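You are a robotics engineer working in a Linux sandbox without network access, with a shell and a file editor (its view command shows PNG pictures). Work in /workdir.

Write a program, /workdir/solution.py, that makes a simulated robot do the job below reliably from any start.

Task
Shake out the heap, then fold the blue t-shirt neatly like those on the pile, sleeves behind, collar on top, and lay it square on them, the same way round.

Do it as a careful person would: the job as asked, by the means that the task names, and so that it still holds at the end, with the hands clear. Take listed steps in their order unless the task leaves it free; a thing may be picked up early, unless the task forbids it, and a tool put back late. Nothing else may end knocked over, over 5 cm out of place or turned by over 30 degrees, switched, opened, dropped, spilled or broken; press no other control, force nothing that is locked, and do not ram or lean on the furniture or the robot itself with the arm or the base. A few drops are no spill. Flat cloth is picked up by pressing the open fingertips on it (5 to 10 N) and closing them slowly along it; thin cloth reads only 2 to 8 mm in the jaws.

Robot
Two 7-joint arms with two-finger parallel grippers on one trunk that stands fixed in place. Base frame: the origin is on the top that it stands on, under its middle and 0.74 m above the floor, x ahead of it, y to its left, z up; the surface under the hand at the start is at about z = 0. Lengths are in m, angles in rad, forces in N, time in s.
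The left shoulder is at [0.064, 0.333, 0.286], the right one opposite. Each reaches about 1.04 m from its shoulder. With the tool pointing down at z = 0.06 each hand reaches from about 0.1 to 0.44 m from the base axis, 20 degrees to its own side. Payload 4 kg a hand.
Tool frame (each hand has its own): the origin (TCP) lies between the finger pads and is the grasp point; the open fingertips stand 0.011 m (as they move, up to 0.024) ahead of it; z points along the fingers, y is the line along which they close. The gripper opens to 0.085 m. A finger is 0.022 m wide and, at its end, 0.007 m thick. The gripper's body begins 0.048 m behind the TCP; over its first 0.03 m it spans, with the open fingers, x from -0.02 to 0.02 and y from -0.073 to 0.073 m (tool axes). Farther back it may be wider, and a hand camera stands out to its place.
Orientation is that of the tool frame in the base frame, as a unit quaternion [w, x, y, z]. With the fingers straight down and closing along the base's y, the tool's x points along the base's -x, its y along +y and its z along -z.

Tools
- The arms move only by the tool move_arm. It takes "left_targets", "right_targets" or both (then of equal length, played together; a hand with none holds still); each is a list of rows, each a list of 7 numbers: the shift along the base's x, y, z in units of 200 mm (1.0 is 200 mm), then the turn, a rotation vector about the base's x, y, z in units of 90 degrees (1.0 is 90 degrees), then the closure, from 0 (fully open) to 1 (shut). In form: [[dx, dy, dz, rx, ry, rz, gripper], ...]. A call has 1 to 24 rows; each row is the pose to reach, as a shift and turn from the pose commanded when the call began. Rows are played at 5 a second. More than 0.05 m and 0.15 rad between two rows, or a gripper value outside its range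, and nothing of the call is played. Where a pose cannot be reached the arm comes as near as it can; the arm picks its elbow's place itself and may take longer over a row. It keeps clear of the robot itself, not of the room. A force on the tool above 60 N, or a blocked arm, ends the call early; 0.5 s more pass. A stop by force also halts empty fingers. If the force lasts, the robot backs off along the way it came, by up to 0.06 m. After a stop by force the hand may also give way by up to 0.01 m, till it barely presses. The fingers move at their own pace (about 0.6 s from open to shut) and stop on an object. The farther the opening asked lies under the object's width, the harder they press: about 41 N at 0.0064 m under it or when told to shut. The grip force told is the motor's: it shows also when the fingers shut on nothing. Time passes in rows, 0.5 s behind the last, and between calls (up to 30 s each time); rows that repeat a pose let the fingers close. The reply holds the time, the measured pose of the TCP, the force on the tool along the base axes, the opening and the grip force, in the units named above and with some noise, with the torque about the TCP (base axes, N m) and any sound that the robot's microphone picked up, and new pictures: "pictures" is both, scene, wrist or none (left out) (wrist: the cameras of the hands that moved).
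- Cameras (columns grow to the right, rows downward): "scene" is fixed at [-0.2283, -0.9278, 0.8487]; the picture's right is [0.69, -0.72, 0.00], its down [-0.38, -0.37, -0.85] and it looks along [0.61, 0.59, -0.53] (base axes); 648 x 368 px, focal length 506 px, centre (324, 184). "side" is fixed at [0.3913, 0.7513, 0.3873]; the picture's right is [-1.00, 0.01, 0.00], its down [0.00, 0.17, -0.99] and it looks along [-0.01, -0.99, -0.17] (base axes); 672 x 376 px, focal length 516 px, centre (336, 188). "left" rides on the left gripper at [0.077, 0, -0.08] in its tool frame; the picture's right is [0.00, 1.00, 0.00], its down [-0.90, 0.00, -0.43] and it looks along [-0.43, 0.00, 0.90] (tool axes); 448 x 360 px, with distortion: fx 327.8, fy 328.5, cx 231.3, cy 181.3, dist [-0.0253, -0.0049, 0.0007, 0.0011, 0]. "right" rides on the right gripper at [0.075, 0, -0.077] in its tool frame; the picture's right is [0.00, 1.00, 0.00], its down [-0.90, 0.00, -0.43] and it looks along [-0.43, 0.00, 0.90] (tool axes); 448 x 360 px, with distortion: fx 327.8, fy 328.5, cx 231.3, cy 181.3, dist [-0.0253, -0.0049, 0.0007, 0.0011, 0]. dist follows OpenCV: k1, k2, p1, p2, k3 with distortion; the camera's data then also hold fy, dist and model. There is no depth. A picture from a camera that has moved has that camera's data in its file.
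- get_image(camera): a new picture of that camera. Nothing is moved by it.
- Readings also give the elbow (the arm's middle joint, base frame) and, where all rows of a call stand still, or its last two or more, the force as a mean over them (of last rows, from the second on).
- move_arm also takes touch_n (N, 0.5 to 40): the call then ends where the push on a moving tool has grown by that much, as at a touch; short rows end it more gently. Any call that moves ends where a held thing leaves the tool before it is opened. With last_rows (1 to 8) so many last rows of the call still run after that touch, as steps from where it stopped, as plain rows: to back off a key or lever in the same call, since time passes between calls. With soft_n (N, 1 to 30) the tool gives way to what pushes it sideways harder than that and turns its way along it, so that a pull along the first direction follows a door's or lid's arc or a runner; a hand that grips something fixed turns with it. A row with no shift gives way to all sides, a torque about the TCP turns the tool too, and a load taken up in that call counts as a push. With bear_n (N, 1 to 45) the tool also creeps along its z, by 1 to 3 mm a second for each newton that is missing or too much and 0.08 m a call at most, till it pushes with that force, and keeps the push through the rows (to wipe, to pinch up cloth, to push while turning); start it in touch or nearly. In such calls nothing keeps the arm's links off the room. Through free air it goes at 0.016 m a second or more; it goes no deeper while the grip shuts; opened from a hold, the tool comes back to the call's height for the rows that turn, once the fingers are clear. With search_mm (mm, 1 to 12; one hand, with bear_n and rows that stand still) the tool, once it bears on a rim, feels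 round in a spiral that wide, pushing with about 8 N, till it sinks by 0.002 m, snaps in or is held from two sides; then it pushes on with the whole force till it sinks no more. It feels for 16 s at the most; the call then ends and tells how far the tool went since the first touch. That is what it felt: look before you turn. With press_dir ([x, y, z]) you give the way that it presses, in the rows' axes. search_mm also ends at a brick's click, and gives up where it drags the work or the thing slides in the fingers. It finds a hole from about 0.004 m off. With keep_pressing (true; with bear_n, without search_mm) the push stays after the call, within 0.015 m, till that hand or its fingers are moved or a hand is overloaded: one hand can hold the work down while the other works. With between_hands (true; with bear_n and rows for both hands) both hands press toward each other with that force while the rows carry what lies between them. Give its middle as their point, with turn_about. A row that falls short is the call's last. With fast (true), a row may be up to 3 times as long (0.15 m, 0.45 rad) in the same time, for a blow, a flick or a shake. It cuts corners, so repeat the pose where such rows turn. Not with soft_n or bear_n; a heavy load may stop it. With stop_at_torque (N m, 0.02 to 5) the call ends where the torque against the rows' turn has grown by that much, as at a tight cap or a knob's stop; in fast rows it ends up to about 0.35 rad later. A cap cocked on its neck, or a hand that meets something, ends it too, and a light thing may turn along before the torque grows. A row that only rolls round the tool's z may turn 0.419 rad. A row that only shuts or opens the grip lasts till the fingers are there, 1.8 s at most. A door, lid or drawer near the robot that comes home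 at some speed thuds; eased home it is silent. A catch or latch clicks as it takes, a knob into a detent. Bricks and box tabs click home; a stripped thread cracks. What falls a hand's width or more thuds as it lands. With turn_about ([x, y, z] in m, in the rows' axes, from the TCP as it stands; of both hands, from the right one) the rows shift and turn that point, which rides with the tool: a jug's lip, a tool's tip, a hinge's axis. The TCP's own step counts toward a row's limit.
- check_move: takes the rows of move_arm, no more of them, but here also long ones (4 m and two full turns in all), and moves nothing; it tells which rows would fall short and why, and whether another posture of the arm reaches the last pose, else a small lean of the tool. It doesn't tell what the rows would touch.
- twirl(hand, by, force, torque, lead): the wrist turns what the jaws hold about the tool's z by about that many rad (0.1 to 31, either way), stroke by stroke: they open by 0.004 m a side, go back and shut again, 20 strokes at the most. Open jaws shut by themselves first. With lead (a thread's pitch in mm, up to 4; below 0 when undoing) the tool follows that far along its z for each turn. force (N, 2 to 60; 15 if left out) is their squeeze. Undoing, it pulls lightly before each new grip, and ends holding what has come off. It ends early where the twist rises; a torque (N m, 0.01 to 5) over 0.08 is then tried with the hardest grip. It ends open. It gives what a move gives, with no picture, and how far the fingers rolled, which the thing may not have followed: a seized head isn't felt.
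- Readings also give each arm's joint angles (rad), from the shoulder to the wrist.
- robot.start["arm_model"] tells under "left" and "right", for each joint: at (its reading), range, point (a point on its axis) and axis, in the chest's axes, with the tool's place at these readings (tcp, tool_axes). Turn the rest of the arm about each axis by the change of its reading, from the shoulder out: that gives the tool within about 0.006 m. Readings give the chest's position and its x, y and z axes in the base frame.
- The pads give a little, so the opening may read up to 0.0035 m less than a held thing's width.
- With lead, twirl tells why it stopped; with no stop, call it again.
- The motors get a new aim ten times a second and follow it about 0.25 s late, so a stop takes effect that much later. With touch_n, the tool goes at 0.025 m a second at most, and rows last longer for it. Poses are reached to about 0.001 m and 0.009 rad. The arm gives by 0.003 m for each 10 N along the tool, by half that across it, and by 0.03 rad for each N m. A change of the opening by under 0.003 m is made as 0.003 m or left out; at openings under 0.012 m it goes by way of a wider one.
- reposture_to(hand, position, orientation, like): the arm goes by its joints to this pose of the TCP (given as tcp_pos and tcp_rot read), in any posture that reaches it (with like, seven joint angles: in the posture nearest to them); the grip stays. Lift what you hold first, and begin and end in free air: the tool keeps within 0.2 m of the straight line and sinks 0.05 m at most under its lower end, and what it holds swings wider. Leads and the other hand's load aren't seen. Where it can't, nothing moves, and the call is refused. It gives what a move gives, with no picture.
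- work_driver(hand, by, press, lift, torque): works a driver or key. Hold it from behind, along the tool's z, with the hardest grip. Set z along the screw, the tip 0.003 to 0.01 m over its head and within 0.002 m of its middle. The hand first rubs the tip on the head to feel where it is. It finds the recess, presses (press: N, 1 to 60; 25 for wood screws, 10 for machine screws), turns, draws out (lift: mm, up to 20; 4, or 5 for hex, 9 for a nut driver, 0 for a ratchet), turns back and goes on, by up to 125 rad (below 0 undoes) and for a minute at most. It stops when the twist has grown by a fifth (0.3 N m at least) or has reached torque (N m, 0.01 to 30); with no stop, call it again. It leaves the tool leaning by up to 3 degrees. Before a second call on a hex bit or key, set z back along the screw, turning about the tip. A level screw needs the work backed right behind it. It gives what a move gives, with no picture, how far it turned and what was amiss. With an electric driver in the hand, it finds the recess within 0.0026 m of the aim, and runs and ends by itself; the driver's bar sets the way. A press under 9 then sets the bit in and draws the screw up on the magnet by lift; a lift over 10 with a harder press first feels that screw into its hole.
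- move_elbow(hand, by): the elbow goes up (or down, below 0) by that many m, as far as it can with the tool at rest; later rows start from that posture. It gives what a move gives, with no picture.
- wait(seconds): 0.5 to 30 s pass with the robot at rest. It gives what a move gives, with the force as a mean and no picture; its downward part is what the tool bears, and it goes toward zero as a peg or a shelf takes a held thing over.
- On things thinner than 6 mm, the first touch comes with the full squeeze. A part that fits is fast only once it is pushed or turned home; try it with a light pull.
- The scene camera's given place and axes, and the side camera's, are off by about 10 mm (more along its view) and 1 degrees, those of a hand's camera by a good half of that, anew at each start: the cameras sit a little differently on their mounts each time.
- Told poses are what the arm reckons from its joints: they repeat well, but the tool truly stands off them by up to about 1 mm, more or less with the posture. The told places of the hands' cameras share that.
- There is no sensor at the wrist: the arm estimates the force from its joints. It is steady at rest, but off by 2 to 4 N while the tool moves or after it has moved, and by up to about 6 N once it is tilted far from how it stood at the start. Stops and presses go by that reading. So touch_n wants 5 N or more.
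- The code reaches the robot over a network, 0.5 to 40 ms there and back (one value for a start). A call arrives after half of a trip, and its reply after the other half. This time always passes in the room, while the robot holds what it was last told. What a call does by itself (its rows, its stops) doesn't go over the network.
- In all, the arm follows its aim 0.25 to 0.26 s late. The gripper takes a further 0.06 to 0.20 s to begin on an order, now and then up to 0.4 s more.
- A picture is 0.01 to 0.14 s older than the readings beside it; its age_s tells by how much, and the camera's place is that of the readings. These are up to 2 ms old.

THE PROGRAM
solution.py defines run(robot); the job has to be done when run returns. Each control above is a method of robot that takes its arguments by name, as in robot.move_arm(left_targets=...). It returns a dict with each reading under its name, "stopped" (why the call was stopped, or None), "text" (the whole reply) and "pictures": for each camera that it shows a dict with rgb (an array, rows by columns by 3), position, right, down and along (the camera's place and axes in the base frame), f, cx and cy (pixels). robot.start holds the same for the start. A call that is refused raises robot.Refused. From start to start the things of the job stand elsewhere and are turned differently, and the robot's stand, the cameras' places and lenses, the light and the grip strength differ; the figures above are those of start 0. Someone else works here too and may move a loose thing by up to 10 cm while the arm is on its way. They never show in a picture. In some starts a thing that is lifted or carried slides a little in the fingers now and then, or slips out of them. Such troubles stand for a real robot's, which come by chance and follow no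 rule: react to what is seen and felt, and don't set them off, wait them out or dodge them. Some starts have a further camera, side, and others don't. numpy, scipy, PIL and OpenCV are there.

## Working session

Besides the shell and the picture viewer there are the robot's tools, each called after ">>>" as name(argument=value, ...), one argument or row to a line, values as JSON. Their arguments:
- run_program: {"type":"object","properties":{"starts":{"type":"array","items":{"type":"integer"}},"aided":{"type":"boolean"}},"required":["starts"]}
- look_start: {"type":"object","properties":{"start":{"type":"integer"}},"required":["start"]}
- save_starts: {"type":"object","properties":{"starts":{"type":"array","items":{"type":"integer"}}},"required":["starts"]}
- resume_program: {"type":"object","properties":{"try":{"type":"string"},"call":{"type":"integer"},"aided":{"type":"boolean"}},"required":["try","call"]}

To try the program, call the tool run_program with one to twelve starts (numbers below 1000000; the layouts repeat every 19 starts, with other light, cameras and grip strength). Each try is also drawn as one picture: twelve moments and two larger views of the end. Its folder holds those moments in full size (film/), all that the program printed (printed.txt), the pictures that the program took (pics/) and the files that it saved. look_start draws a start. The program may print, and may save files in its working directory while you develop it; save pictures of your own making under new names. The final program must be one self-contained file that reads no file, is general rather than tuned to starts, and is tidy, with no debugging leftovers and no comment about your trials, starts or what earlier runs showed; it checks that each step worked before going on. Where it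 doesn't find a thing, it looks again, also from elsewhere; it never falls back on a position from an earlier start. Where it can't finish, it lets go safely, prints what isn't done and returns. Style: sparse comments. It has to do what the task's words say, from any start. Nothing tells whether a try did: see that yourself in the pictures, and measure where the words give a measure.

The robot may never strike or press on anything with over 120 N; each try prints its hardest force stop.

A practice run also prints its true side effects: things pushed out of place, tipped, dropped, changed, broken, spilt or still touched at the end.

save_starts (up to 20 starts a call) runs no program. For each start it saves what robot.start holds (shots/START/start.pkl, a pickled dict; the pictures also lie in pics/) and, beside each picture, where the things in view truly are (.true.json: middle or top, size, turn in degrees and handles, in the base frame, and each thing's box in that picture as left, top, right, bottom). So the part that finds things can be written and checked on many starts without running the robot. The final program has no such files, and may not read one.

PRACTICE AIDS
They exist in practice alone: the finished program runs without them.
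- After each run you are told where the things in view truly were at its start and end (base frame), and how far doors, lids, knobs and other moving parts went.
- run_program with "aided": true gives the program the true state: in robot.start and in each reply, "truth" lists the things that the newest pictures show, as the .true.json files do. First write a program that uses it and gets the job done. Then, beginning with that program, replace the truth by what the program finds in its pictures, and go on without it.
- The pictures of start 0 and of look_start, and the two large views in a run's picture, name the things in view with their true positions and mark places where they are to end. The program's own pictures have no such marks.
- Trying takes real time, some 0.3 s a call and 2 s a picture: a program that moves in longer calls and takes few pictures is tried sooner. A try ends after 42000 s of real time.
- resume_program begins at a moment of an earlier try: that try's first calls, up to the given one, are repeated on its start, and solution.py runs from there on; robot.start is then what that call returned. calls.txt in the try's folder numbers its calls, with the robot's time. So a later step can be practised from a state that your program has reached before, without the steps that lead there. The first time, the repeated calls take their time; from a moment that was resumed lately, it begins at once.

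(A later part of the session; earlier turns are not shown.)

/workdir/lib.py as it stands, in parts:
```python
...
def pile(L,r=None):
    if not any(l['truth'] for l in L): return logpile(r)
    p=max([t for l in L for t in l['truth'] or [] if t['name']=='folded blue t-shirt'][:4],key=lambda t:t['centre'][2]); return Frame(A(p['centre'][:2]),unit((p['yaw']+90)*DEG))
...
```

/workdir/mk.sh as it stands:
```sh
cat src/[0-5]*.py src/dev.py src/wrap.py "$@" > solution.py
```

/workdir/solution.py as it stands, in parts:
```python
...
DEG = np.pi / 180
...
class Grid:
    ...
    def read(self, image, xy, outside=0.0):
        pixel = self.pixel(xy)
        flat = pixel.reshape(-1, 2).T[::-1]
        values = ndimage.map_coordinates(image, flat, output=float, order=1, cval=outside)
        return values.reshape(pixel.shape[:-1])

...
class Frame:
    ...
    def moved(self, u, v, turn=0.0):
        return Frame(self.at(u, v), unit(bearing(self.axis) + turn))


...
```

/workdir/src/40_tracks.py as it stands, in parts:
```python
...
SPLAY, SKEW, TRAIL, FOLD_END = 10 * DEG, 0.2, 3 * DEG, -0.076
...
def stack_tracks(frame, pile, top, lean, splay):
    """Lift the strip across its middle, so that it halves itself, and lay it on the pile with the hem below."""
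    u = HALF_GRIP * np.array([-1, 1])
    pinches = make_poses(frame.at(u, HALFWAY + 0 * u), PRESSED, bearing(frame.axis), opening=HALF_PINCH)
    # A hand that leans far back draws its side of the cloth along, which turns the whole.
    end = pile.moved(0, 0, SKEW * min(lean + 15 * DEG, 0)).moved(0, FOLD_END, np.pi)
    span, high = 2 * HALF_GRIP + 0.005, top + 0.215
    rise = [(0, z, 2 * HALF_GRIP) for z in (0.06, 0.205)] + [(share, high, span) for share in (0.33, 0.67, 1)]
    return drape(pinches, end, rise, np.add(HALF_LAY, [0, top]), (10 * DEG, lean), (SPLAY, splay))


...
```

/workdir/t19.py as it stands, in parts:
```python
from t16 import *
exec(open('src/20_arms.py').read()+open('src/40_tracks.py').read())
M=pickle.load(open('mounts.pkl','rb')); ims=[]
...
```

View /workdir/v/a.png

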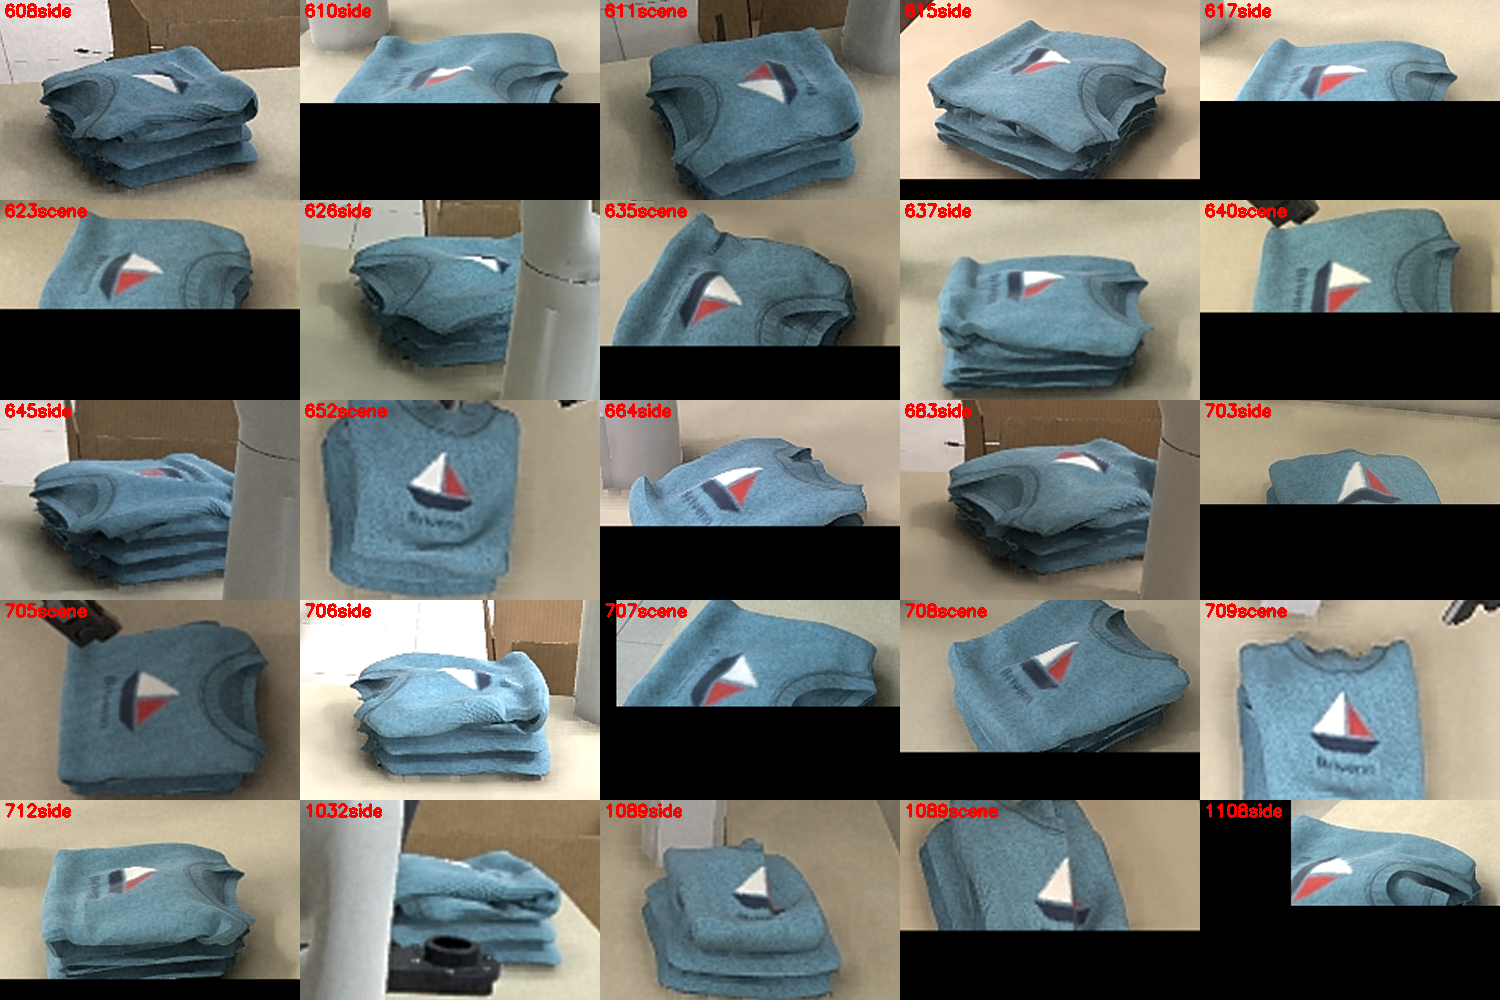

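```bash
cd /workdir && cp -r src src_27 && python3 - <<'EOF'
p='src/40_tracks.py'; s=open(p).read()
old="end = pile.moved(0, 0, SKEW * min(lean + 15 * DEG, 0)).moved(0, FOLD_END, np.pi)"
assert old in s
s=s.replace(old,"end = pile.moved(0, FOLD_END, np.pi + SKEW * min(lean + 15 * DEG, 0))")
open(p,'w').write(s)
EOF
sh mk.sh; (OMP_NUM_THREADS=1 python3 fake.py 18 0 15 2>&1 | grep sim); cat src/[0-5]*.py > solution.py; grep -n "#" solution.py; python3 -m pyflakes solution.py 2>&1 | head; awk 'length>120' solution.py | wc -l
```

```text
18 18 sim 219 s cpu 21 {'gap': (0.02, 53), 'rep': 10} ['0.0', '0.3', '0.0', '0.0', '0.1', '0.0', '0.0']
0 0 sim 207 s cpu 19 {'gap': (0.068, 88), 'rep': 7} ['0.0', '0.5', '0.0', '0.0', '0.2', '0.0', '0.0']
15 15 sim 209 s cpu 20 {'gap': (0.061, 137), 'rep': 6} ['0.1', '0.1', '0.0', '0.1', '0.4', '0.0', '0.0']
72:# ---------------------------------------------------------------- pictures
214:# ---------------------------------------------------------------- cloth in pictures
431:# ---------------------------------------------------------------- arms
432:# A pose is [x, y, z, yaw, pitch, roll, opening]. The place is that of the fingertips, yaw is the
433:# bearing of the camera's side of the hand, and pitch leans the wrist toward that side.
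442:# Upright cylinders [x, y, radius, top] stand for the arms' columns and the mast between them.
938:# ---------------------------------------------------------------- looking
1027:# ---------------------------------------------------------------- the shirt and its handling
1028:# The shirt's frame has its origin in the middle of the hem; the pile's in its own middle.
1044:# The second fold drags the shirt and so unrolls the first a little; both open again while they hang.
1047:# For a single hand the strip narrows toward the hem, so that both flaps reach under the one pinch.
1190:    # A hand that leans far back draws its side of the cloth along, which turns the whole.
1212:# ---------------------------------------------------------------- the job
1224:    # ---- the table
1288:    # ---- the pile
1378:    # ---- the shirt
python3.13: No module named pyflakes
0
```

```bash
cd /workdir && cat src/20_arms.py
```

```text
# ---------------------------------------------------------------- arms
# A pose is [x, y, z, yaw, pitch, roll, opening]. The place is that of the fingertips, yaw is the
# bearing of the camera's side of the hand, and pitch leans the wrist toward that side.

WIDEST = 0.085
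HAND_SPHERES = np.array([
    [0, 0, -0.26, 0.047], [0, 0, -0.21, 0.047], [0, 0, -0.16, 0.047], [0.055, 0, -0.16, 0.033],
    [0, 0, -0.11, 0.042], [0.083, 0, -0.09, 0.028], [-0.05, 0, -0.1, 0.022],
    [0, 0.038, -0.06, 0.026], [0, -0.038, -0.06, 0.026], [0, 0.008, -0.005, 0.014], [0, -0.008, -0.005, 0.014]])
SPREAD = np.array([0, 0, 0, 0, 0, 0, 0, 0.12, -0.12, 0.5, -0.5])
RADII = np.concatenate([[0.06, 0.065, 0.075, 0.065, 0.055, 0.055], HAND_SPHERES[:, 3]])
# Upright cylinders [x, y, radius, top] stand for the arms' columns and the mast between them.
COLUMN = [0.057, 0.34]
MAST = [[0, 0, 0.052, 0.06], [0.045, 0, 0.04, 0.11], [-0.025, 0, 0.04, 0.25], [-0.085, 0, 0.055, 1.0]]
MARGIN = 0.012
SWAY = 0.02 * (np.arange(len(RADII)) == 2)
JOINT_MARGINS = np.array([0.04, 0.1, 1.7, 0, 0.1, 0.08, 0.28])
SWINGS = np.outer([0, 0.2, -0.2, 0.45, -0.45, 0.75, -0.75], [1, 0, 1, 0, 0, 0, 0])
TOLERABLE, GRAVE, AIRBORNE = 4.0, 8.0, 0.095
TILTS = np.vstack([[0, 0], 14 * DEG * unit(np.arange(4) * 90 * DEG), 28 * DEG * unit(np.arange(8) * 45 * DEG)])


def tip_length(opening):
    return 0.024 - 0.013 * (opening / WIDEST) ** 2.6


def tool_axes(pose):
    cy, cp, cr = np.moveaxis(np.cos(pose[..., 3:6]), -1, 0)
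    sy, sp, sr = np.moveaxis(np.sin(pose[..., 3:6]), -1, 0)
    return np.stack([cy * cp, sy * cp, -sp,
                     sy * cr - cy * sp * sr, -sy * sp * sr - cy * cr, -cp * sr,
                     -cy * sp * cr - sy * sr, cy * sr - sy * sp * cr, -cp * cr], -1).reshape(cy.shape + (3, 3))


def tool_point(pose):
    return pose[..., :3] - tip_length(pose[..., 6:]) * tool_axes(pose)[..., 2, :]


def make_poses(xy, z, closing, lean=(0.0, 0.0), opening=0.0):
    """Poses whose jaws close along the bearing `closing`, the wrist leaning along the vector `lean`."""
    xy, lean = np.asarray(xy, float), np.asarray(lean, float)
    yaw = np.asarray(closing) + np.pi / 2
    parts = xy[..., 0], xy[..., 1], z, yaw, dot(lean, unit(yaw)), dot(lean, unit(np.asarray(closing))), opening
    return np.stack(np.broadcast_arrays(*parts), -1)


def raised(pose, by, opening=None):
    pose = pose + np.multiply.outer(by, np.eye(7)[2])
    if opening is not None:
        pose[..., 6] = opening
    return pose


def lowest(path):
    return path[:, 2] < path[:, 2].min() + 0.005


def efforts(path):
    """How many plain rows each step of a path takes."""
    turns = Rotation.from_matrix(tool_axes(path))
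    shifts, angles = length(np.diff(tool_point(path), axis=0)), (turns[1:].inv() * turns[:-1]).magnitude()
    return np.maximum(shifts / 0.047, angles / 0.142)


def subdivide(steps):
    """Moments along a path, counted in its poses, that cut each step into so many parts, rounded up."""
    return np.concatenate([k + np.arange(1, n + 1) / n for k, n in enumerate(np.ceil(steps + 1e-6))])


def blend(clock, count):
    """The weights that give the poses of a path at such moments."""
    return np.maximum(1 - np.abs(np.subtract.outer(clock, np.arange(count))), 0)


def excess(value):
    return (np.maximum(value, 0) / 0.003) ** 2


def soften(strain):
    return 2 * np.sqrt(strain + 1) - 2


class Arm:
    """One arm, reckoned with its elbow up unless the elbow's place is given."""

    def __init__(self, start, hand):
        model, chest, origin = start['arm_model'][hand], np.array(start['chest axes']), start['chest position']
        self.at, self.limits = np.array(model['at']), np.array(model['range'])[:, 1]
        self.points, self.axes = model['point'] @ chest + origin, direction(model['axis'] @ chest)
        self.tcp, self.tool = model['tcp'] @ chest + origin, model['tool_axes'] @ chest
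        self.base, self.sense = self.points[0, :2], np.sign(self.axes[0, 2])
        self.shoulder = np.append(self.base, self.points[1, 2])
        self.upper, self.fore, self.hand = length(np.diff([*self.points[1::2], self.tcp], axis=0))

    def skeleton(self, pose):
        axes = tool_axes(pose)
        tcp = pose[..., :3] - tip_length(pose[..., 6:]) * axes[..., 2, :]
        wrist = tcp - self.hand * axes[..., 2, :]
        span = length(wrist - self.shoulder)[..., None]
        along = (wrist - self.shoulder) / span
        out = np.minimum((span ** 2 + self.upper ** 2 - self.fore ** 2) / (2 * span), self.upper)
        up = direction(np.eye(3)[2] - along * along[..., 2:])
        return axes, tcp, wrist, self.shoulder + out * along + np.sqrt(self.upper ** 2 - out ** 2) * up

    def azimuth(self, pose):
        return bearing(self.skeleton(pose)[2][..., :2] - self.base)

    def body(self, pose, elbow=None):
        """Centres of the spheres that cover the arm, and how far it is beyond its joints' limits."""
        axes, tcp, wrist, highest = self.skeleton(pose)
        elbow = highest if elbow is None else elbow
        local = HAND_SPHERES[:, :3] + (SPREAD * pose[..., 6:])[..., None] * np.eye(3)[1]
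        links = [elbow + k * (self.shoulder - elbow) for k in (0.55, 0.25)] + \
                [elbow + k * (wrist - elbow) for k in (0, 0.33, 0.66, 1)]
        hand = np.broadcast_to(tcp[..., None, :] + local @ axes, (*elbow.shape[:-1], len(HAND_SPHERES), 3))
        centres = np.concatenate([np.stack(links, -2), hand], -2)
        span, azimuth = length(wrist - self.shoulder), bearing(wrist[..., :2] - self.base)
        bend = np.arccos(np.clip(dot(direction(wrist - elbow), axes[..., 2, :]), -1, 1))
        beyond = (0.262 - span, span - (self.upper + self.fore - 0.02), 0.16 - length(wrist[..., :2] - self.base),
                  0.1 * (bend - self.limits[5] + 0.1), 0.1 * (np.abs(azimuth) - self.limits[0] + 0.04),
                  0.1 * (np.abs(pose[..., 3] - azimuth) - self.limits[6] + 0.4))
        return centres, sum(map(excess, beyond))

    def joints(self, pose):
        axes, _, wrist, elbow = self.skeleton(pose)
        azimuth = self.azimuth(pose)
        upper, fore = (np.arctan2(v[:2] @ unit(azimuth), v[2]) for v in (elbow - self.shoulder, wrist - elbow))
        x, _, z = Rotation.from_euler('ZY', [azimuth, fore]).inv().apply(axes)
        twist = wrap(2 * bearing(z)) / 2
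        bend = np.arctan2(z[:2] @ unit(twist), z[2])
        spin = -bearing(-Rotation.from_euler('ZY', [twist, bend]).inv().apply(x))
        spin = pose[3] - azimuth + wrap(spin - pose[3] + azimuth)
        sense = self.sense
        return np.array([sense * azimuth, upper, 0, wrap(fore - upper), -sense * twist, bend, sense * spin])

    def follow(self, joints, poses, ease=1.0):
        """Joint angles and elbows along a path, from several postures, with the least motion of the joints."""
        angles, elbows, ease = [], [], np.array([1, 1, 1, 1, ease, 1, ease])
        for goal, axes in zip(tool_point(poses).repeat(2, 0), tool_axes(poses).repeat(2, 0)):
            turn, shift, pivots, spins = np.tile(np.eye(3), (len(joints), 1, 1)), 0, [], []
            for point, axis, change in zip(self.points, self.axes, (joints - self.at).T):
                pivots.append(turn @ point + shift)
                spins.append(turn @ axis)
                turn = turn @ Rotation.from_rotvec(np.outer(change, axis)).as_matrix()
                shift = pivots[-1] - turn @ point
            tcp = turn @ self.tcp + shift
            jacobian = np.concatenate([np.cross(spins, tcp - pivots), spins], -1).swapaxes(0, 1) * ease[:, None]
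            miss = np.hstack([goal - tcp, np.cross(self.tool @ turn.swapaxes(1, 2), axes).sum(1) / 2])
            pull = np.linalg.solve(jacobian.swapaxes(1, 2) @ jacobian + 1e-4 * np.eye(6), miss[..., None])
            joints = joints + np.clip((jacobian @ pull)[..., 0] * ease, -0.4, 0.4)
            angles.append(joints)
            elbows.append(pivots[3])
        return np.stack(angles[1::2], 1), np.stack(elbows[1::2], 1)

    def untwisted(self, poses):
        return poses - np.eye(7)[3] * 2 * np.pi * np.round(np.mean(poses[..., 3] - self.azimuth(poses)) / (2 * np.pi))

    def polar(self, pose):
        offset, azimuth = pose[:2] - self.base, self.azimuth(pose)
        return np.array([azimuth + wrap(bearing(offset) - azimuth), length(offset), *pose[2:]])

    def cartesian(self, polar):
        return np.concatenate([self.base + polar[..., 1:2] * unit(polar[..., 0]), polar[..., 2:]], -1)


@dataclass
class Plan:
    paths: np.ndarray
    hands: tuple
    strain: float
    cost: float

    def part(self, frames):
        return {hand: self.paths[HANDS.index(hand), frames] for hand in self.hands}


class Planner:
    """Keeps the arms off the wall, the things on the table and each other."""

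    def __init__(self, start):
        self.arms = {hand: Arm(start, hand) for hand in HANDS}
        self.wall = unit(0.0), np.inf
        self.posts = np.array([[*arm.base, *COLUMN] for arm in self.arms.values()] + MAST)
        self.rest = {}

    def alone(self, hand, poses, elbows=None):
        centres, strain = self.arms[hand].body(poses, elbows)
        radii = RADII + MARGIN
        strain = strain + excess(centres[..., :2] @ self.wall[0] + radii + SWAY - self.wall[1]).sum(-1)
        strain = strain + excess(RADII[6:-2] + 0.005 - centres[..., 6:-2, 2]).sum(-1)
        x, y, z = np.moveaxis(centres[..., 2:, None, :], -1, 0)
        beside = np.hypot(x - self.posts[:, 0], y - self.posts[:, 1]) - self.posts[:, 2]
        gaps = np.maximum(beside, z - self.posts[:, 3]).min(-1)
        return centres, strain + excess(np.minimum(radii[2:], 0.057) - gaps).sum(-1)

    def together(self, paths, elbows=(None, None)):
        (left, first), (right, second) = map(self.alone, HANDS, paths, elbows)
        squares = dot(left, left)[..., None] + dot(right, right)[..., None, :] - 2 * left @ np.swapaxes(right, -1, -2)
        gaps = np.sqrt(np.maximum(squares, 0)) - RADII - RADII[:, None]
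        return first + second + excess(MARGIN + 0.008 - gaps).sum((-1, -2))

    def rehearse(self, paths, postures):
        """How much worse than planned each pose may turn out, for each pair of first postures.

        The robot may swing an elbow far aside rather than roll the wrist quickly, so both are tried.
        """
        strains = []
        for ease in (1.0, 0.6):
            troubles, elbows = [], []
            for arm, path, joints in zip(self.arms.values(), paths, postures):
                angles, elbow = arm.follow(joints, path, ease)
                beyond = np.delete(np.abs(angles) - arm.limits + JOINT_MARGINS, 3, -1)
                aside = length(elbow - arm.skeleton(path)[3])
                troubles.append((excess(0.1 * beyond).sum(-1) + excess(aside - 0.12)) * (ease == 1))
                elbows.append(elbow)
            strains.append(self.together(paths, (elbows[0][:, None], elbows[1])) + troubles[0][:, None] + troubles[1])
        return np.maximum(soften(np.maximum(*strains)) - soften(self.together(paths)) - 2, 0)

    def relax(self, paths, hands, give=12 * DEG, stiffness=4.0):
        """Turn and lean the hands till they keep clear; where the fingertips press, both stay level."""
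        slack = np.zeros(paths.shape)
        for k in map(HANDS.index, hands):
            slack[k, :, 3:6] = 12 * DEG, give, 12 * DEG
            slack[k, lowest(paths[k]), 3:6] = 8 * DEG, 0.8 * give, 0
        free = np.argwhere(slack.any(1))
        probes = np.zeros((2, len(free) + 1, 1, 7))
        probes[free[:, 0], np.arange(len(free)) + 1, 0, free[:, 1]] = 1e-5
        scale = slack / np.maximum(slack.max(1, keepdims=True), 1e-9)
        mix = blend(np.append(0, subdivide(length(np.diff(paths[..., :3], axis=1)).max(0) / 0.07)), paths.shape[1])

        def cost(flat):
            bends = flat.reshape(slack.shape)
            strains = self.together((mix @ (paths + bends * slack))[:, None] + probes)
            slope = np.zeros(slack.shape)
            slope[free[:, 0], :, free[:, 1]] = (strains[1:] - strains[0]) @ mix / 1e-5
            steps = np.diff(bends * scale, axis=1)
            slope = slope * slack + 2 * bends - 2 * stiffness * scale * np.diff(steps, axis=1, prepend=0, append=0)
            return strains[0].sum() + (bends ** 2).sum() + stiffness * (steps ** 2).sum(), slope.ravel()

        result = optimize.minimize(cost, np.zeros(slack.size), jac=True, method='L-BFGS-B',
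                                   options=dict(maxfun=90, ftol=1e-4))
        paths = paths + result.x.reshape(slack.shape) * slack
        return Plan(paths, tuple(hands), self.together(mix @ paths).max(), result.fun / paths.shape[1])

    def grips(self, hand, track):
        """The two ways round in which a hand can follow a track."""
        flipped = track * [1, 1, 1, 1, -1, -1, 1] + np.eye(7)[3] * np.pi
        return np.array([self.arms[hand].untwisted(poses) for poses in (track, flipped)])

    def sketch(self, tracks, hands=None):
        """Ways to share one or two tracks between the hands, as (rough cost, paths, hands), best first."""
        frames = np.arange(len(tracks[0]))
        tilts = np.zeros((len(TILTS), 1, len(frames), 7))
        tilts[..., 4:6] = TILTS[:, None, None]
        tilts[:, :, lowest(tracks[0]), 5] = 0
        ways = {}
        for hand in hands or HANDS:
            poses = np.concatenate([self.grips(hand, track) for track in tracks])
            price = dot(tilts, tilts) / (12 * DEG) ** 2
            best = (soften(self.alone(hand, poses + tilts)[1]) + price).argmin(0)
            ways[hand] = list(zip(poses, poses + tilts[best, 0, frames], price[best, 0, frames].mean(1)))
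        options = []
        for chosen in [hands] if hands else itertools.permutations(HANDS, len(tracks)):
            lists = [ways[hand][2 * chosen.index(hand):][:2] if hand in chosen else
                     [(np.tile(self.rest[hand], (len(frames), 1)),) * 2 + (0,)] for hand in HANDS]
            options += [(*map(np.array, zip(*pair)), chosen) for pair in itertools.product(*lists)]
        strains = soften(self.together(np.stack([option[1] for option in options], 1))).mean(1)
        return sorted(((strain + prices.sum(), paths, chosen)
                       for strain, (paths, _, prices, chosen) in zip(strains, options)), key=lambda option: option[0])

    def plan(self, tracks, hands=None, tries=3):
        """The best paths along one or two tracks."""
        plans = []
        for _, paths, chosen in self.sketch(tracks, hands)[:tries]:
            plans.append(self.relax(paths, chosen))
            if plans[-1].cost < 0.3:
                break
        return min(plans, key=lambda plan: plan.cost)

    def amend(self, plan, tracks):
        """The same grips, taken through other places."""
        paths = plan.paths.copy()
        for hand, poses in zip(plan.hands, tracks):
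            paths[HANDS.index(hand), :, :3] = poses[:, :3]
        return self.relax(paths, plan.hands)

    def tuck(self, plan, least=8 * DEG):
        """After the pinch both hands lean farther outward by the same angle; that rolls the cloth's sides in."""
        paths = plan.paths.copy()
        outward = np.sign(dot(unit(paths[:, 1, 3]), paths[:, 1, :2] - paths[::-1, 1, :2]))[:, None]
        rolls = outward * (paths[..., 4] - paths[:, 1:2, 4])
        rolls[:, 4:] = np.maximum(rolls[:, 4:], least)
        rolls[:, TOP:] = rolls[:, LAY].max()
        paths[..., 4] = paths[:, 1:2, 4] + outward * rolls
        return self.relax(paths, plan.hands, give=4 * DEG)

    def route(self, starts, ends):
        """A way through free air for both hands, from random trees grown at its two ends."""
        arms, random = list(self.arms.values()), np.random.default_rng(0)
        first, last = (np.array([arm.polar(pose) for arm, pose in zip(arms, pair)]) for pair in (starts, ends))
        allowed = TOLERABLE / 2 + 1.5 * self.together(np.stack([starts, ends], 1)).max()

        def poses(states):
            return np.array([arm.cartesian(states[..., k, :]) for k, arm in enumerate(arms)])

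        def far(a, b):
            return length((a - b) * [0.5, 1, 1, 0.2, 0.35, 0.35, 0]).max(-1)

        def free(a, b):
            return self.together(poses(np.linspace(a, b, 32))).max(0) < allowed

        def extent(way):
            return sum(map(far, way, way[1:]))

        trees, ways = ([[first]], [[last]]), [[first, last]] if free(first, last) else []
        for spread in np.linspace(0.3, 1.3, 50):
            if len(ways) > 25 or ways and min(map(extent, ways)) < (1 + spread) * far(first, last) + 0.1:
                break
            shares = np.clip(random.uniform(-0.5, 1.5, (80, 2, 1)) + random.normal(0, spread / 4, (80, 2, 7)), 0, 1)
            scatter = random.normal(0, [0.35, 0.08, 0.06, 0.4, 0.2, 0.2, 0], (80, 2, 7))
            vias = first + shares * (last - first) + spread * scatter
            vias[..., 2] = np.maximum(vias[..., 2], np.minimum(first, last)[:, 2])
            vias = vias[(self.together(poses(vias)) < TOLERABLE / 4) & (vias[..., 1] > 0.12).all(1)][:40]
            if not len(vias):
                continue
            links = []
            for tree in trees:
                tips = np.array([chain[-1] for chain in tree])
                nearest = far(vias[:, None], tips).argmin(1)
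                links.append([tree[k] + [via] if good else None
                              for k, via, good in zip(nearest, vias, free(tips[nearest], vias))])
                tree.extend(filter(None, links[-1]))
            ways += [out + back[-2::-1] for out, back in zip(*links) if out and back]
        if not ways:
            raise Blocked('no free way')
        way = min(ways, key=extent)
        return poses(np.concatenate([np.linspace(a, b, int(far(a, b) / 0.01) + 2)[1:] for a, b in zip(way, way[1:])]))

    def choose_rests(self, work):
        """Poses in which each hand waits, out of the camera's sight of the work."""
        for hand, arm in self.arms.items():
            toward = bearing(work - arm.base)
            turn, radius, z, pitch = (a.ravel() for a in np.meshgrid(
                np.arange(-70, 71, 10) * DEG, (0.22, 0.27, 0.32), (0.25, 0.33, 0.41), (-0.3, 0, 0.3)))
            xy = arm.base + radius[:, None] * unit(toward + turn)
            poses = np.column_stack([xy, z, toward + turn, pitch, 0 * z, 0 * z])
            centres, strain = self.alone(hand, poses)
            sight = 0.46 - 0.4 * np.minimum(centres[..., 2], 0.5)
            nearness = np.maximum(sight - length(centres[..., :2] - work), 0).max(-1)
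            room = np.maximum((centres[..., :2] @ self.wall[0] + RADII).max(-1) + 0.05 - self.wall[1], 0)
            between = np.maximum(0.42 - length(xy - self.arms[other(hand)].base), 0)
            costs = strain + 30 * (nearness + room + between) + 2 * np.abs(turn) + np.abs(pitch) - 3 * radius
            self.rest[hand] = poses[costs.argmin()]


class Body:
    """Drives the robot and keeps the poses that it was last told."""

    def __init__(self, robot):
        self.robot, self.reading = robot, robot.start
        self.planner = Planner(robot.start)
        self.pose, self.pinching = {}, set()
        for hand, arm in self.planner.arms.items():
            yaw = bearing(robot.start[hand + '_tcp_pos'][:2] - arm.base) + arm.sense * self.joints(hand)[6]
            self.pose[hand] = self.measured(hand, yaw, self.width(hand))

    def joints(self, hand):
        return np.array(self.reading[hand + '_joint angles'])

    def width(self, hand):
        return float(np.clip(self.reading[hand + '_grip_width'], 0, WIDEST))

    def measured(self, hand, near_yaw, opening):
        turn = Rotation.from_quat(np.roll(self.reading[hand + '_tcp_rot'], -1))
        tips = self.reading[hand + '_tcp_pos'] + turn.apply([0, 0, tip_length(opening)])
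        yaw, pitch, roll = (turn * Rotation.from_euler('x', np.pi)).as_euler('ZYX')
        return np.array([*tips, near_yaw + wrap(yaw - near_yaw), pitch, roll, opening])

    def play(self, paths, **options):
        """Move hands through poses, together; tell why they stopped, if they did."""
        try:
            self.move(paths, **options)
        except Blocked as reason:
            return str(reason)
        return None

    def move(self, paths, fast=False, smooth=False, patience=2, **options):
        paths = {hand: np.vstack([self.pose[hand], path]) for hand, path in paths.items()}
        steps = np.max([efforts(path) for path in paths.values()], 0) / (3 if fast else 1) + 1e-6
        if smooth:
            total = np.append(0, np.cumsum(steps))
            clock = np.interp(np.linspace(0, total[-1], int(total[-1] * 1.02) + 2)[1:], total, np.arange(len(total)))
        else:
            clock = subdivide(steps * 1.02)
        rows = {hand: blend(clock, len(path)) @ path for hand, path in paths.items()}
        while rows:
            count = self.safe_rows({hand: poses[:24] for hand, poses in rows.items()})
            targets = {hand + '_targets': self.targets(hand, poses[:count]) for hand, poses in rows.items()}
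            self.reading = self.robot.move_arm(**targets, **options, **({'fast': True} if fast else {}))
            stopped, short = self.reading['stopped'], 'out of reach' in self.reading['text']
            for hand, poses in rows.items():
                aim = poses[count - 1]
                self.pose[hand] = self.measured(hand, aim[3], aim[6]) if stopped or short else aim
            if stopped:
                raise Blocked(stopped)
            if short:
                done = np.argmin(sum(length(poses[:count, :4] - self.pose[hand][:4]) for hand, poses in rows.items()))
                self.catch_up({hand: poses[done:] for hand, poses in rows.items()}, patience, **options)
                return
            rows = {hand: poses[count:] for hand, poses in rows.items() if count < len(poses)}

    def catch_up(self, rows, patience, **options):
        """After a pose that fell short, bring the elbows up and go on."""
        if patience:
            for hand, arm in self.planner.arms.items():
                self.reposture(hand, arm.joints(self.pose[hand]))
            self.move(rows, patience=patience - 1, **options)
        elif max(length(poses[-1, :3] - self.pose[hand][:3]) for hand, poses in rows.items()) > 0.012:
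            raise Blocked('a pose is out of reach')

    def safe_rows(self, rows):
        """The elbows wander as the hands move: set them if need be, and tell how many rows can go after that."""
        count = max(map(len, rows.values()))
        paths = np.array([rows.get(hand, [self.pose[hand]] * count) for hand in HANDS])
        airborne = np.all([poses[:, 2] > AIRBORNE for poses in rows.values()], 0)
        stops = [k for k in range(3, count) if airborne[k - 1]] + [count]
        for attempt in range(3):
            trouble = self.planner.rehearse(paths, [self.joints(hand)[None] for hand in HANDS])[0, 0]
            if attempt == 2 or not trouble[:stops[0]].any() or not self.swing_elbows(paths, stops[0]):
                break
        shortest = np.clip(np.argmax(np.append(trouble, np.inf) > GRAVE), 1, stops[0])
        return max((stop for stop in stops if not trouble[:stop].any()), default=shortest)

    def swing_elbows(self, paths, stop):
        """Take the postures from which the paths keep clearest, above all till the stop; tell if any changed."""
        postures, prices = [], []
        for hand, arm in self.planner.arms.items():
            pose = self.pose[hand]
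            swings = SWINGS if pose[2] > AIRBORNE else SWINGS[:1]
            swung = arm.follow(arm.joints(pose) + swings, np.array([pose] * 3))[0][:, -1]
            postures.append(np.vstack([self.joints(hand), swung]))
            prices.append(np.append(0, (1 if pose[2] > AIRBORNE else GRAVE) + np.abs(swings[:, 0])))
        trouble = self.planner.rehearse(paths, postures)
        costs = trouble[..., :stop].sum(-1) + 0.15 * (trouble > 0).sum(-1) + np.add.outer(*prices)
        best = np.unravel_index(costs.argmin(), costs.shape)
        for hand, joints, k in zip(HANDS, postures, best):
            if k:
                self.reposture(hand, joints[k])
        return any(best)

    def reposture(self, hand, joints):
        """Swing an elbow with the hand where it is, in small steps if it holds cloth; near the table, just up."""
        pose, now = self.pose[hand], self.joints(hand)
        if pose[2] <= AIRBORNE:
            self.reading = self.robot.move_elbow(hand=hand, by=0.2)
            return
        steps = 1 + int(np.abs(joints - now).max() / 0.6) * (hand in self.pinching)
        quaternion = np.roll(Rotation.from_matrix(tool_axes(pose).T).as_quat(), 1).tolist()
        with contextlib.suppress(self.robot.Refused):
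            for like in np.linspace(now, joints, steps + 1)[1:].tolist():
                self.reading = self.robot.reposture_to(hand=hand, position=tool_point(pose).tolist(),
                                                       orientation=quaternion, like=like)
                if self.reading['stopped']:
                    self.pose[hand] = self.measured(hand, pose[3], pose[6])
                    raise Blocked(self.reading['stopped'])

    def targets(self, hand, poses):
        turns = Rotation.from_matrix(np.swapaxes(tool_axes(poses), 1, 2) @ tool_axes(self.pose[hand]))
        return np.column_stack([(tool_point(poses) - tool_point(self.pose[hand])) / 0.2,
                                turns.as_rotvec() / (np.pi / 2), np.clip(1 - poses[:, 6] / WIDEST, 0, 1)]).tolist()

    def travel(self, goals):
        """Go through free air; a hand with no goal goes to its rest."""
        starts = np.array([self.pose[hand] for hand in HANDS])
        ends = np.array([goals.get(hand, self.planner.rest[hand]) for hand in HANDS])
        self.move(dict(zip(HANDS, self.planner.route(starts, ends))), smooth=True)

    def holds(self, hand):
        return hand in self.pinching and self.pose[hand][6] == 0 and self.width(hand) > 0.0012

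    def pinch(self, plan):
        """From above the cloth, press the open fingertips on it and close them along it."""
        paths = plan.part([1, 1, 2])
        for poses in paths.values():
            poses[2, 3:6] = poses[0, 3:6]
            poses[:, 2] += np.array([0.018, 0, 0]) + 0.009 * abs(np.sin(poses[0, 4]))
        self.move({hand: poses[:2] for hand, poses in paths.items()})
        self.pinching |= set(paths)
        for _ in range(3):
            self.move({hand: poses[2] for hand, poses in paths.items()})
            if max(map(self.width, paths)) < 0.016:
                break

    def release(self, ends):
        """Open the fingers, draw back along them and rise; `ends` gives the opened and the risen pose."""
        opening, leaving = {}, {}
        for hand, (opened, risen) in ends.items():
            held = self.pose[hand].copy()
            opened = np.concatenate([opened[:3], held[3:6], opened[6:]])
            held[2] = opened[2] = opened[2] + opened[6] / 2 * abs(np.sin(held[5])) + 0.009 * abs(np.sin(held[4]))
            opening[hand] = np.linspace(held, opened, 3)
            leaving[hand] = [raised(opened - np.append(0.03 * tool_axes(opened)[2], np.zeros(4)), 0.01), risen]
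        self.play(opening)
        self.pinching -= set(ends)
        self.play(leaving)
```

```bash
cd /workdir && cat src/[0-5]*.py > solution.py && cp solution.py final_28.py && diff final_27.py final_28.py
```

```text
1191c1191
<     end = pile.moved(0, 0, SKEW * min(lean + 15 * DEG, 0)).moved(0, FOLD_END, np.pi)
---
>     end = pile.moved(0, FOLD_END, np.pi + SKEW * min(lean + 15 * DEG, 0))
```

>>> run_program(
  starts=[723,724,725,726,727,730,731,740,759,778,1241,1260],
)

```text
start 723: the program ran to its end; ended at 184 s after 100 calls; force stops 0; side effects: none; picture: runs/028_start723/film.png
truly, at the start (base frame, m): blue t-shirt middle [0.431, 0.029, 0.034], its own corners (two of the hem, then the upper outer ends) [[0.374, -0.048, 0.002], [0.454, -0.001, 0.001], [0.53, 0.033, 0.001], [0.337, 0.074, 0.001]], the middle of its top edge [0.471, 0.127, 0.009], 23% lying open; folded blue t-shirt middle [0.365, -0.295, 0.03], turned -33.0 degrees; folded blue t-shirt middle [0.355, -0.295, 0.01], turned -35.0 degrees
truly, at the end (base frame, m): blue t-shirt middle [0.354, -0.309, 0.057], its own corners (two of the hem, then the upper outer ends) [[0.347, -0.249, 0.053], [0.406, -0.274, 0.05], [0.372, -0.301, 0.05], [0.361, -0.256, 0.045]], the middle of its top edge [0.416, -0.224, 0.042], 29% lying open; folded blue t-shirt middle [0.365, -0.295, 0.03], turned -33.0 degrees; folded blue t-shirt middle [0.355, -0.295, 0.01], turned -35.0 degrees
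The shirt lies folded on the pile.

start 724: the program ran to its end; ended at 168 s after 93 calls; force stops 0; side effects: none; picture: runs/028_start724/film.png
truly, at the start (base frame, m): blue t-shirt middle [0.37, -0.049, 0.034], its own corners (two of the hem, then the upper outer ends) [[0.326, -0.134, 0.002], [0.398, -0.075, 0.001], [0.468, -0.03, 0.001], [0.27, -0.018, 0.001]], the middle of its top edge [0.395, 0.054, 0.009], 23% lying open; folded blue t-shirt middle [0.361, -0.32, 0.03], turned -39.0 degrees
truly, at the end (base frame, m): blue t-shirt middle [0.354, -0.328, 0.056], its own corners (two of the hem, then the upper outer ends) [[0.36, -0.245, 0.047], [0.434, -0.29, 0.044], [0.38, -0.297, 0.049], [0.368, -0.287, 0.047]], the middle of its top edge [0.416, -0.251, 0.043], 26% lying open; folded blue t-shirt middle [0.361, -0.32, 0.03], turned -39.0 degrees; folded blue t-shirt middle [0.353, -0.32, 0.01], turned -41.0 degrees
The shirt lies folded on the pile.

start 725: the program ran to its end; ended at 195 s after 99 calls; force stops 0; side effects: none; picture: runs/028_start725/film.png
truly, at the start (base frame, m): blue t-shirt middle [0.455, 0.024, 0.034], its own corners (two of the hem, then the upper outer ends) [[0.363, -0.001, 0.002], [0.455, -0.014, 0.001], [0.536, -0.034, 0.001], [0.41, 0.118, 0.001]], the middle of its top edge [0.548, 0.076, 0.009], 24% lying open; folded blue t-shirt middle [0.253, -0.228, 0.03], turned -85.0 degrees; folded blue t-shirt middle [0.247, -0.223, 0.01], turned -88.0 degrees
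truly, at the end (base frame, m): blue t-shirt middle [0.237, -0.228, 0.058], its own corners (two of the hem, then the upper outer ends) [[0.331, -0.16, 0.048], [0.286, -0.237, 0.047], [0.261, -0.231, 0.055], [0.273, -0.212, 0.064]], the middle of its top edge [0.34, -0.227, 0.042], 25% lying open; folded blue t-shirt middle [0.253, -0.228, 0.03], turned -85.0 degrees; folded blue t-shirt middle [0.247, -0.223, 0.01], turned -88.0 degrees
truly, parts that move: dispatch carton front flap turns from -90 (shut) to 60 (open) degrees: 6 at the start, 6 to 6 on the way, 6 at the end; dispatch carton left flap turns from -90 (shut) to 60 (open) degrees: 7 at the start, 7 to 7 on the way, 7 at the end
The shirt lies folded on the pile.

start 726: the program ran to its end; ended at 189 s after 98 calls; force stops 0; side effects: none; picture: runs/028_start726/film.png
truly, at the start (base frame, m): blue t-shirt middle [0.501, -0.142, 0.034], its own corners (two of the hem, then the upper outer ends) [[0.44, -0.216, 0.002], [0.522, -0.173, 0.001], [0.6, -0.142, 0.001], [0.409, -0.092, 0.001]], the middle of its top edge [0.545, -0.045, 0.009], 23% lying open; folded blue t-shirt middle [0.347, -0.482, 0.03], turned -55.0 degrees; folded blue t-shirt middle [0.338, -0.483, 0.01], turned -57.0 degrees
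truly, at the end (base frame, m): blue t-shirt middle [0.342, -0.488, 0.054], its own corners (two of the hem, then the upper outer ends) [[0.385, -0.406, 0.047], [0.422, -0.487, 0.046], [0.38, -0.452, 0.047], [0.378, -0.458, 0.06]], the middle of its top edge [0.423, -0.422, 0.042], 29% lying open; folded blue t-shirt middle [0.347, -0.482, 0.03], turned -55.0 degrees; folded blue t-shirt middle [0.338, -0.483, 0.01], turned -57.0 degrees; dispatch carton front flap middle [0.438, -0.763, -0.03], turned to 6.0 degrees (shut -90.0, open 60.0)
truly, parts that move: dispatch carton front flap turns from -90 (shut) to 60 (open) degrees: 6 at the start, 6 to 6 on the way, 6 at the end
The shirt lies folded on the pile.

start 727: the program ran to its end; ended at 181 s after 99 calls; force stops 0; side effects: none; picture: runs/028_start727/film.png
truly, at the start (base frame, m): blue t-shirt middle [0.451, -0.077, 0.034], its own corners (two of the hem, then the upper outer ends) [[0.368, -0.124, 0.002], [0.46, -0.114, 0.001], [0.543, -0.114, 0.001], [0.383, 0.003, 0.001]], the middle of its top edge [0.528, -0.004, 0.009], 23% lying open; folded blue t-shirt middle [0.384, -0.316, 0.03], turned -21.0 degrees; folded blue t-shirt middle [0.374, -0.318, 0.01], turned -24.0 degrees
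truly, at the end (base frame, m): blue t-shirt middle [0.382, -0.323, 0.056], its own corners (two of the hem, then the upper outer ends) [[0.369, -0.234, 0.052], [0.45, -0.278, 0.047], [0.412, -0.292, 0.047], [0.378, -0.266, 0.051]], the middle of its top edge [0.426, -0.23, 0.042], 28% lying open; folded blue t-shirt middle [0.384, -0.316, 0.03], turned -21.0 degrees; folded blue t-shirt middle [0.374, -0.318, 0.01], turned -24.0 degrees
The shirt lies folded on the pile.

start 730: the program ran to its end; ended at 185 s after 100 calls; force stops 0; side effects: none; picture: runs/028_start730/film.png
truly, at the start (base frame, m): blue t-shirt middle [0.352, 0.001, 0.034], its own corners (two of the hem, then the upper outer ends) [[0.305, -0.082, 0.002], [0.379, -0.026, 0.001], [0.451, 0.016, 0.001], [0.253, 0.035, 0.001]], the middle of its top edge [0.381, 0.103, 0.009], 24% lying open; folded blue t-shirt middle [0.322, -0.396, 0.03], turned -67.0 degrees
truly, at the end (base frame, m): blue t-shirt middle [0.312, -0.401, 0.057], its own corners (two of the hem, then the upper outer ends) [[0.362, -0.338, 0.052], [0.393, -0.4, 0.047], [0.344, -0.376, 0.055], [0.345, -0.352, 0.06]], the middle of its top edge [0.399, -0.369, 0.042], 27% lying open; folded blue t-shirt middle [0.322, -0.396, 0.03], turned -67.0 degrees; folded blue t-shirt middle [0.312, -0.397, 0.01], turned -69.0 degrees; dispatch carton front flap middle [0.368, -0.693, -0.03], turned to 6.0 degrees (shut -90.0, open 60.0)
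truly, parts that move: dispatch carton front flap turns from -90 (shut) to 60 (open) degrees: 6 at the start, 6 to 6 on the way, 6 at the end
The shirt lies folded on the pile.

start 731: the program ran to its end; ended at 190 s after 100 calls; force stops 0; side effects: none; picture: runs/028_start731/film.png
truly, at the start (base frame, m): blue t-shirt middle [0.442, -0.035, 0.034], its own corners (two of the hem, then the upper outer ends) [[0.366, -0.093, 0.002], [0.456, -0.071, 0.001], [0.539, -0.059, 0.001], [0.364, 0.035, 0.001]], the middle of its top edge [0.508, 0.048, 0.009], 24% lying open; folded blue t-shirt middle [0.401, -0.299, 0.03], turned -43.0 degrees; folded blue t-shirt middle [0.394, -0.3, 0.01], turned -45.0 degrees
truly, at the end (base frame, m): blue t-shirt middle [0.393, -0.307, 0.056], its own corners (two of the hem, then the upper outer ends) [[0.42, -0.22, 0.05], [0.473, -0.276, 0.047], [0.434, -0.284, 0.048], [0.409, -0.257, 0.057]], the middle of its top edge [0.456, -0.232, 0.042], 26% lying open; folded blue t-shirt middle [0.401, -0.299, 0.03], turned -43.0 degrees; folded blue t-shirt middle [0.394, -0.3, 0.01], turned -45.0 degrees
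The shirt lies folded on the pile.

start 740: the program ran to its end; ended at 230 s after 115 calls; force stops 0; side effects: none; picture: runs/028_start740/film.png
truly, at the start (base frame, m): blue t-shirt middle [0.456, -0.262, 0.034], its own corners (two of the hem, then the upper outer ends) [[0.361, -0.269, 0.002], [0.448, -0.3, 0.001], [0.524, -0.336, 0.001], [0.43, -0.161, 0.001]], the middle of its top edge [0.557, -0.229, 0.009], 24% lying open; folded blue t-shirt middle [0.15, -0.515, 0.03], turned -70.0 degrees
truly, at the end (base frame, m): blue t-shirt middle [0.138, -0.522, 0.054], its own corners (two of the hem, then the upper outer ends) [[0.201, -0.443, 0.042], [0.217, -0.544, 0.045], [0.19, -0.525, 0.049], [0.173, -0.504, 0.046]], the middle of its top edge [0.235, -0.497, 0.042], 29% lying open; dispatch carton front flap middle [-0.03, -0.75, -0.03], turned to 6.0 degrees (shut -90.0, open 60.0)
truly, parts that move: dispatch carton front flap turns from -90 (shut) to 60 (open) degrees: 6 at the start, 6 to 6 on the way, 6 at the end
The shirt lies folded on the pile.

start 759: the program ran to its end; ended at 204 s after 105 calls; force stops 0; side effects: none; picture: runs/028_start759/film.png
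truly, at the start (base frame, m): blue t-shirt middle [0.456, -0.262, 0.034], its own corners (two of the hem, then the upper outer ends) [[0.361, -0.269, 0.002], [0.448, -0.299, 0.001], [0.524, -0.335, 0.001], [0.43, -0.161, 0.001]], the middle of its top edge [0.557, -0.229, 0.009], 24% lying open; folded blue t-shirt middle [0.15, -0.515, 0.03], turned -70.0 degrees
truly, at the end (base frame, m): blue t-shirt middle [0.127, -0.521, 0.057], its own corners (two of the hem, then the upper outer ends) [[0.19, -0.462, 0.05], [0.198, -0.525, 0.048], [0.148, -0.5, 0.051], [0.156, -0.501, 0.068]], the middle of its top edge [0.228, -0.493, 0.046], 27% lying open; folded blue t-shirt middle [0.15, -0.515, 0.03], turned -70.0 degrees; dispatch carton front flap middle [-0.03, -0.75, -0.03], turned to 6.0 degrees (shut -90.0, open 60.0)
truly, parts that move: dispatch carton front flap turns from -90 (shut) to 60 (open) degrees: 6 at the start, 6 to 6 on the way, 6 at the end
The shirt lies folded on the pile.

start 778: the program ran to its end; ended at 201 s after 101 calls; force stops 0; side effects: none; picture: runs/028_start778/film.png
truly, at the start (base frame, m): blue t-shirt middle [0.456, -0.262, 0.034], its own corners (two of the hem, then the upper outer ends) [[0.361, -0.269, 0.002], [0.448, -0.3, 0.001], [0.524, -0.336, 0.001], [0.43, -0.161, 0.001]], the middle of its top edge [0.557, -0.229, 0.009], 24% lying open; folded blue t-shirt middle [0.15, -0.515, 0.03], turned -70.0 degrees; folded blue t-shirt middle [0.141, -0.509, 0.01], turned -73.0 degrees
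truly, at the end (base frame, m): blue t-shirt middle [0.134, -0.527, 0.054], its own corners (two of the hem, then the upper outer ends) [[0.198, -0.463, 0.051], [0.231, -0.565, 0.047], [0.186, -0.539, 0.051], [0.167, -0.495, 0.045]], the middle of its top edge [0.232, -0.495, 0.042], 28% lying open; folded blue t-shirt middle [0.15, -0.515, 0.03], turned -70.0 degrees; folded blue t-shirt middle [0.141, -0.509, 0.01], turned -73.0 degrees; dispatch carton front flap middle [-0.03, -0.75, -0.03], turned to 6.0 degrees (shut -90.0, open 60.0)
truly, parts that move: dispatch carton front flap turns from -90 (shut) to 60 (open) degrees: 6 at the start, 6 to 6 on the way, 6 at the end
The shirt lies folded on the pile.

start 1241: the program ran to its end; ended at 303 s after 143 calls; force stops 0; side effects: none; picture: runs/028_start1241/film.png
truly, at the start (base frame, m): blue t-shirt middle [0.19, -0.191, 0.034], its own corners (two of the hem, then the upper outer ends) [[0.094, -0.186, 0.002], [0.177, -0.227, 0.001], [0.248, -0.271, 0.001], [0.175, -0.087, 0.001]], the middle of its top edge [0.294, -0.17, 0.009], 23% lying open; label feeder middle [-0.034, 0.52, 0.038], turned -90.0 degrees
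truly, at the end (base frame, m): blue t-shirt middle [-0.148, -0.372, 0.057], its own corners (two of the hem, then the upper outer ends) [[-0.088, -0.359, 0.054], [-0.087, -0.358, 0.064], [-0.106, -0.383, 0.057], [-0.115, -0.355, 0.061]], the middle of its top edge [-0.054, -0.366, 0.052], 26% lying open; folded blue t-shirt middle [-0.14, -0.376, 0.03], turned -85.0 degrees; folded blue t-shirt middle [-0.146, -0.37, 0.01], turned -87.0 degrees
truly, parts that move: mailer right inner wall turns from 90 (shut) to 0 (open) degrees: -0 at the start, -0 to -0 on the way, -0 at the end; mailer right wall top turns from 90 (shut) to 0 (open) degrees: -0 at the start, -0 to -0 on the way, -0 at the end; mailer right outer wall turns from 90 (shut) to 0 (open) degrees: -0 at the start, -0 to -0 on the way, -0 at the end; mailer right front ear turns from 90 (shut) to 0 (open) degrees: -0 at the start, -0 to -0 on the way, -0 at the end; mailer front wall turns from 90 (shut) to 0 (open) degrees: 0 at the start, 0 to 0 on the way, 0 at the end; mailer left outer wall turns from 90 (shut) to 0 (open) degrees: -0 at the start, -0 to -0 on the way, -0 at the end; mailer left inner wall turns from 90 (shut) to 0 (open) degrees: -0 at the start, -0 to -0 on the way, -0 at the end; mailer left front ear turns from 90 (shut) to 0 (open) degrees: -0 at the start, -0 to -0 on the way, -0 at the end
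The shirt lies folded on the pile.

start 1260: the program ran to its end; ended at 314 s after 151 calls; force stops 0; side effects: none; picture: runs/028_start1260/film.png
truly, at the start (base frame, m): blue t-shirt middle [0.19, -0.191, 0.034], its own corners (two of the hem, then the upper outer ends) [[0.094, -0.186, 0.002], [0.177, -0.227, 0.001], [0.248, -0.271, 0.001], [0.175, -0.087, 0.001]], the middle of its top edge [0.294, -0.17, 0.009], 23% lying open; label feeder middle [-0.034, 0.52, 0.038], turned -90.0 degrees
truly, at the end (base frame, m): blue t-shirt middle [-0.142, -0.375, 0.058], its own corners (two of the hem, then the upper outer ends) [[-0.09, -0.371, 0.047], [-0.087, -0.351, 0.051], [-0.08, -0.366, 0.05], [-0.086, -0.349, 0.057]], the middle of its top edge [-0.038, -0.388, 0.062], 25% lying open; folded blue t-shirt middle [-0.14, -0.376, 0.03], turned -85.0 degrees; folded blue t-shirt middle [-0.146, -0.37, 0.01], turned -87.0 degrees
truly, parts that move: dispatch carton front flap turns from -90 (shut) to 60 (open) degrees: 6 at the start, 6 to 6 on the way, 6 at the end
The shirt lies folded on the pile.
```

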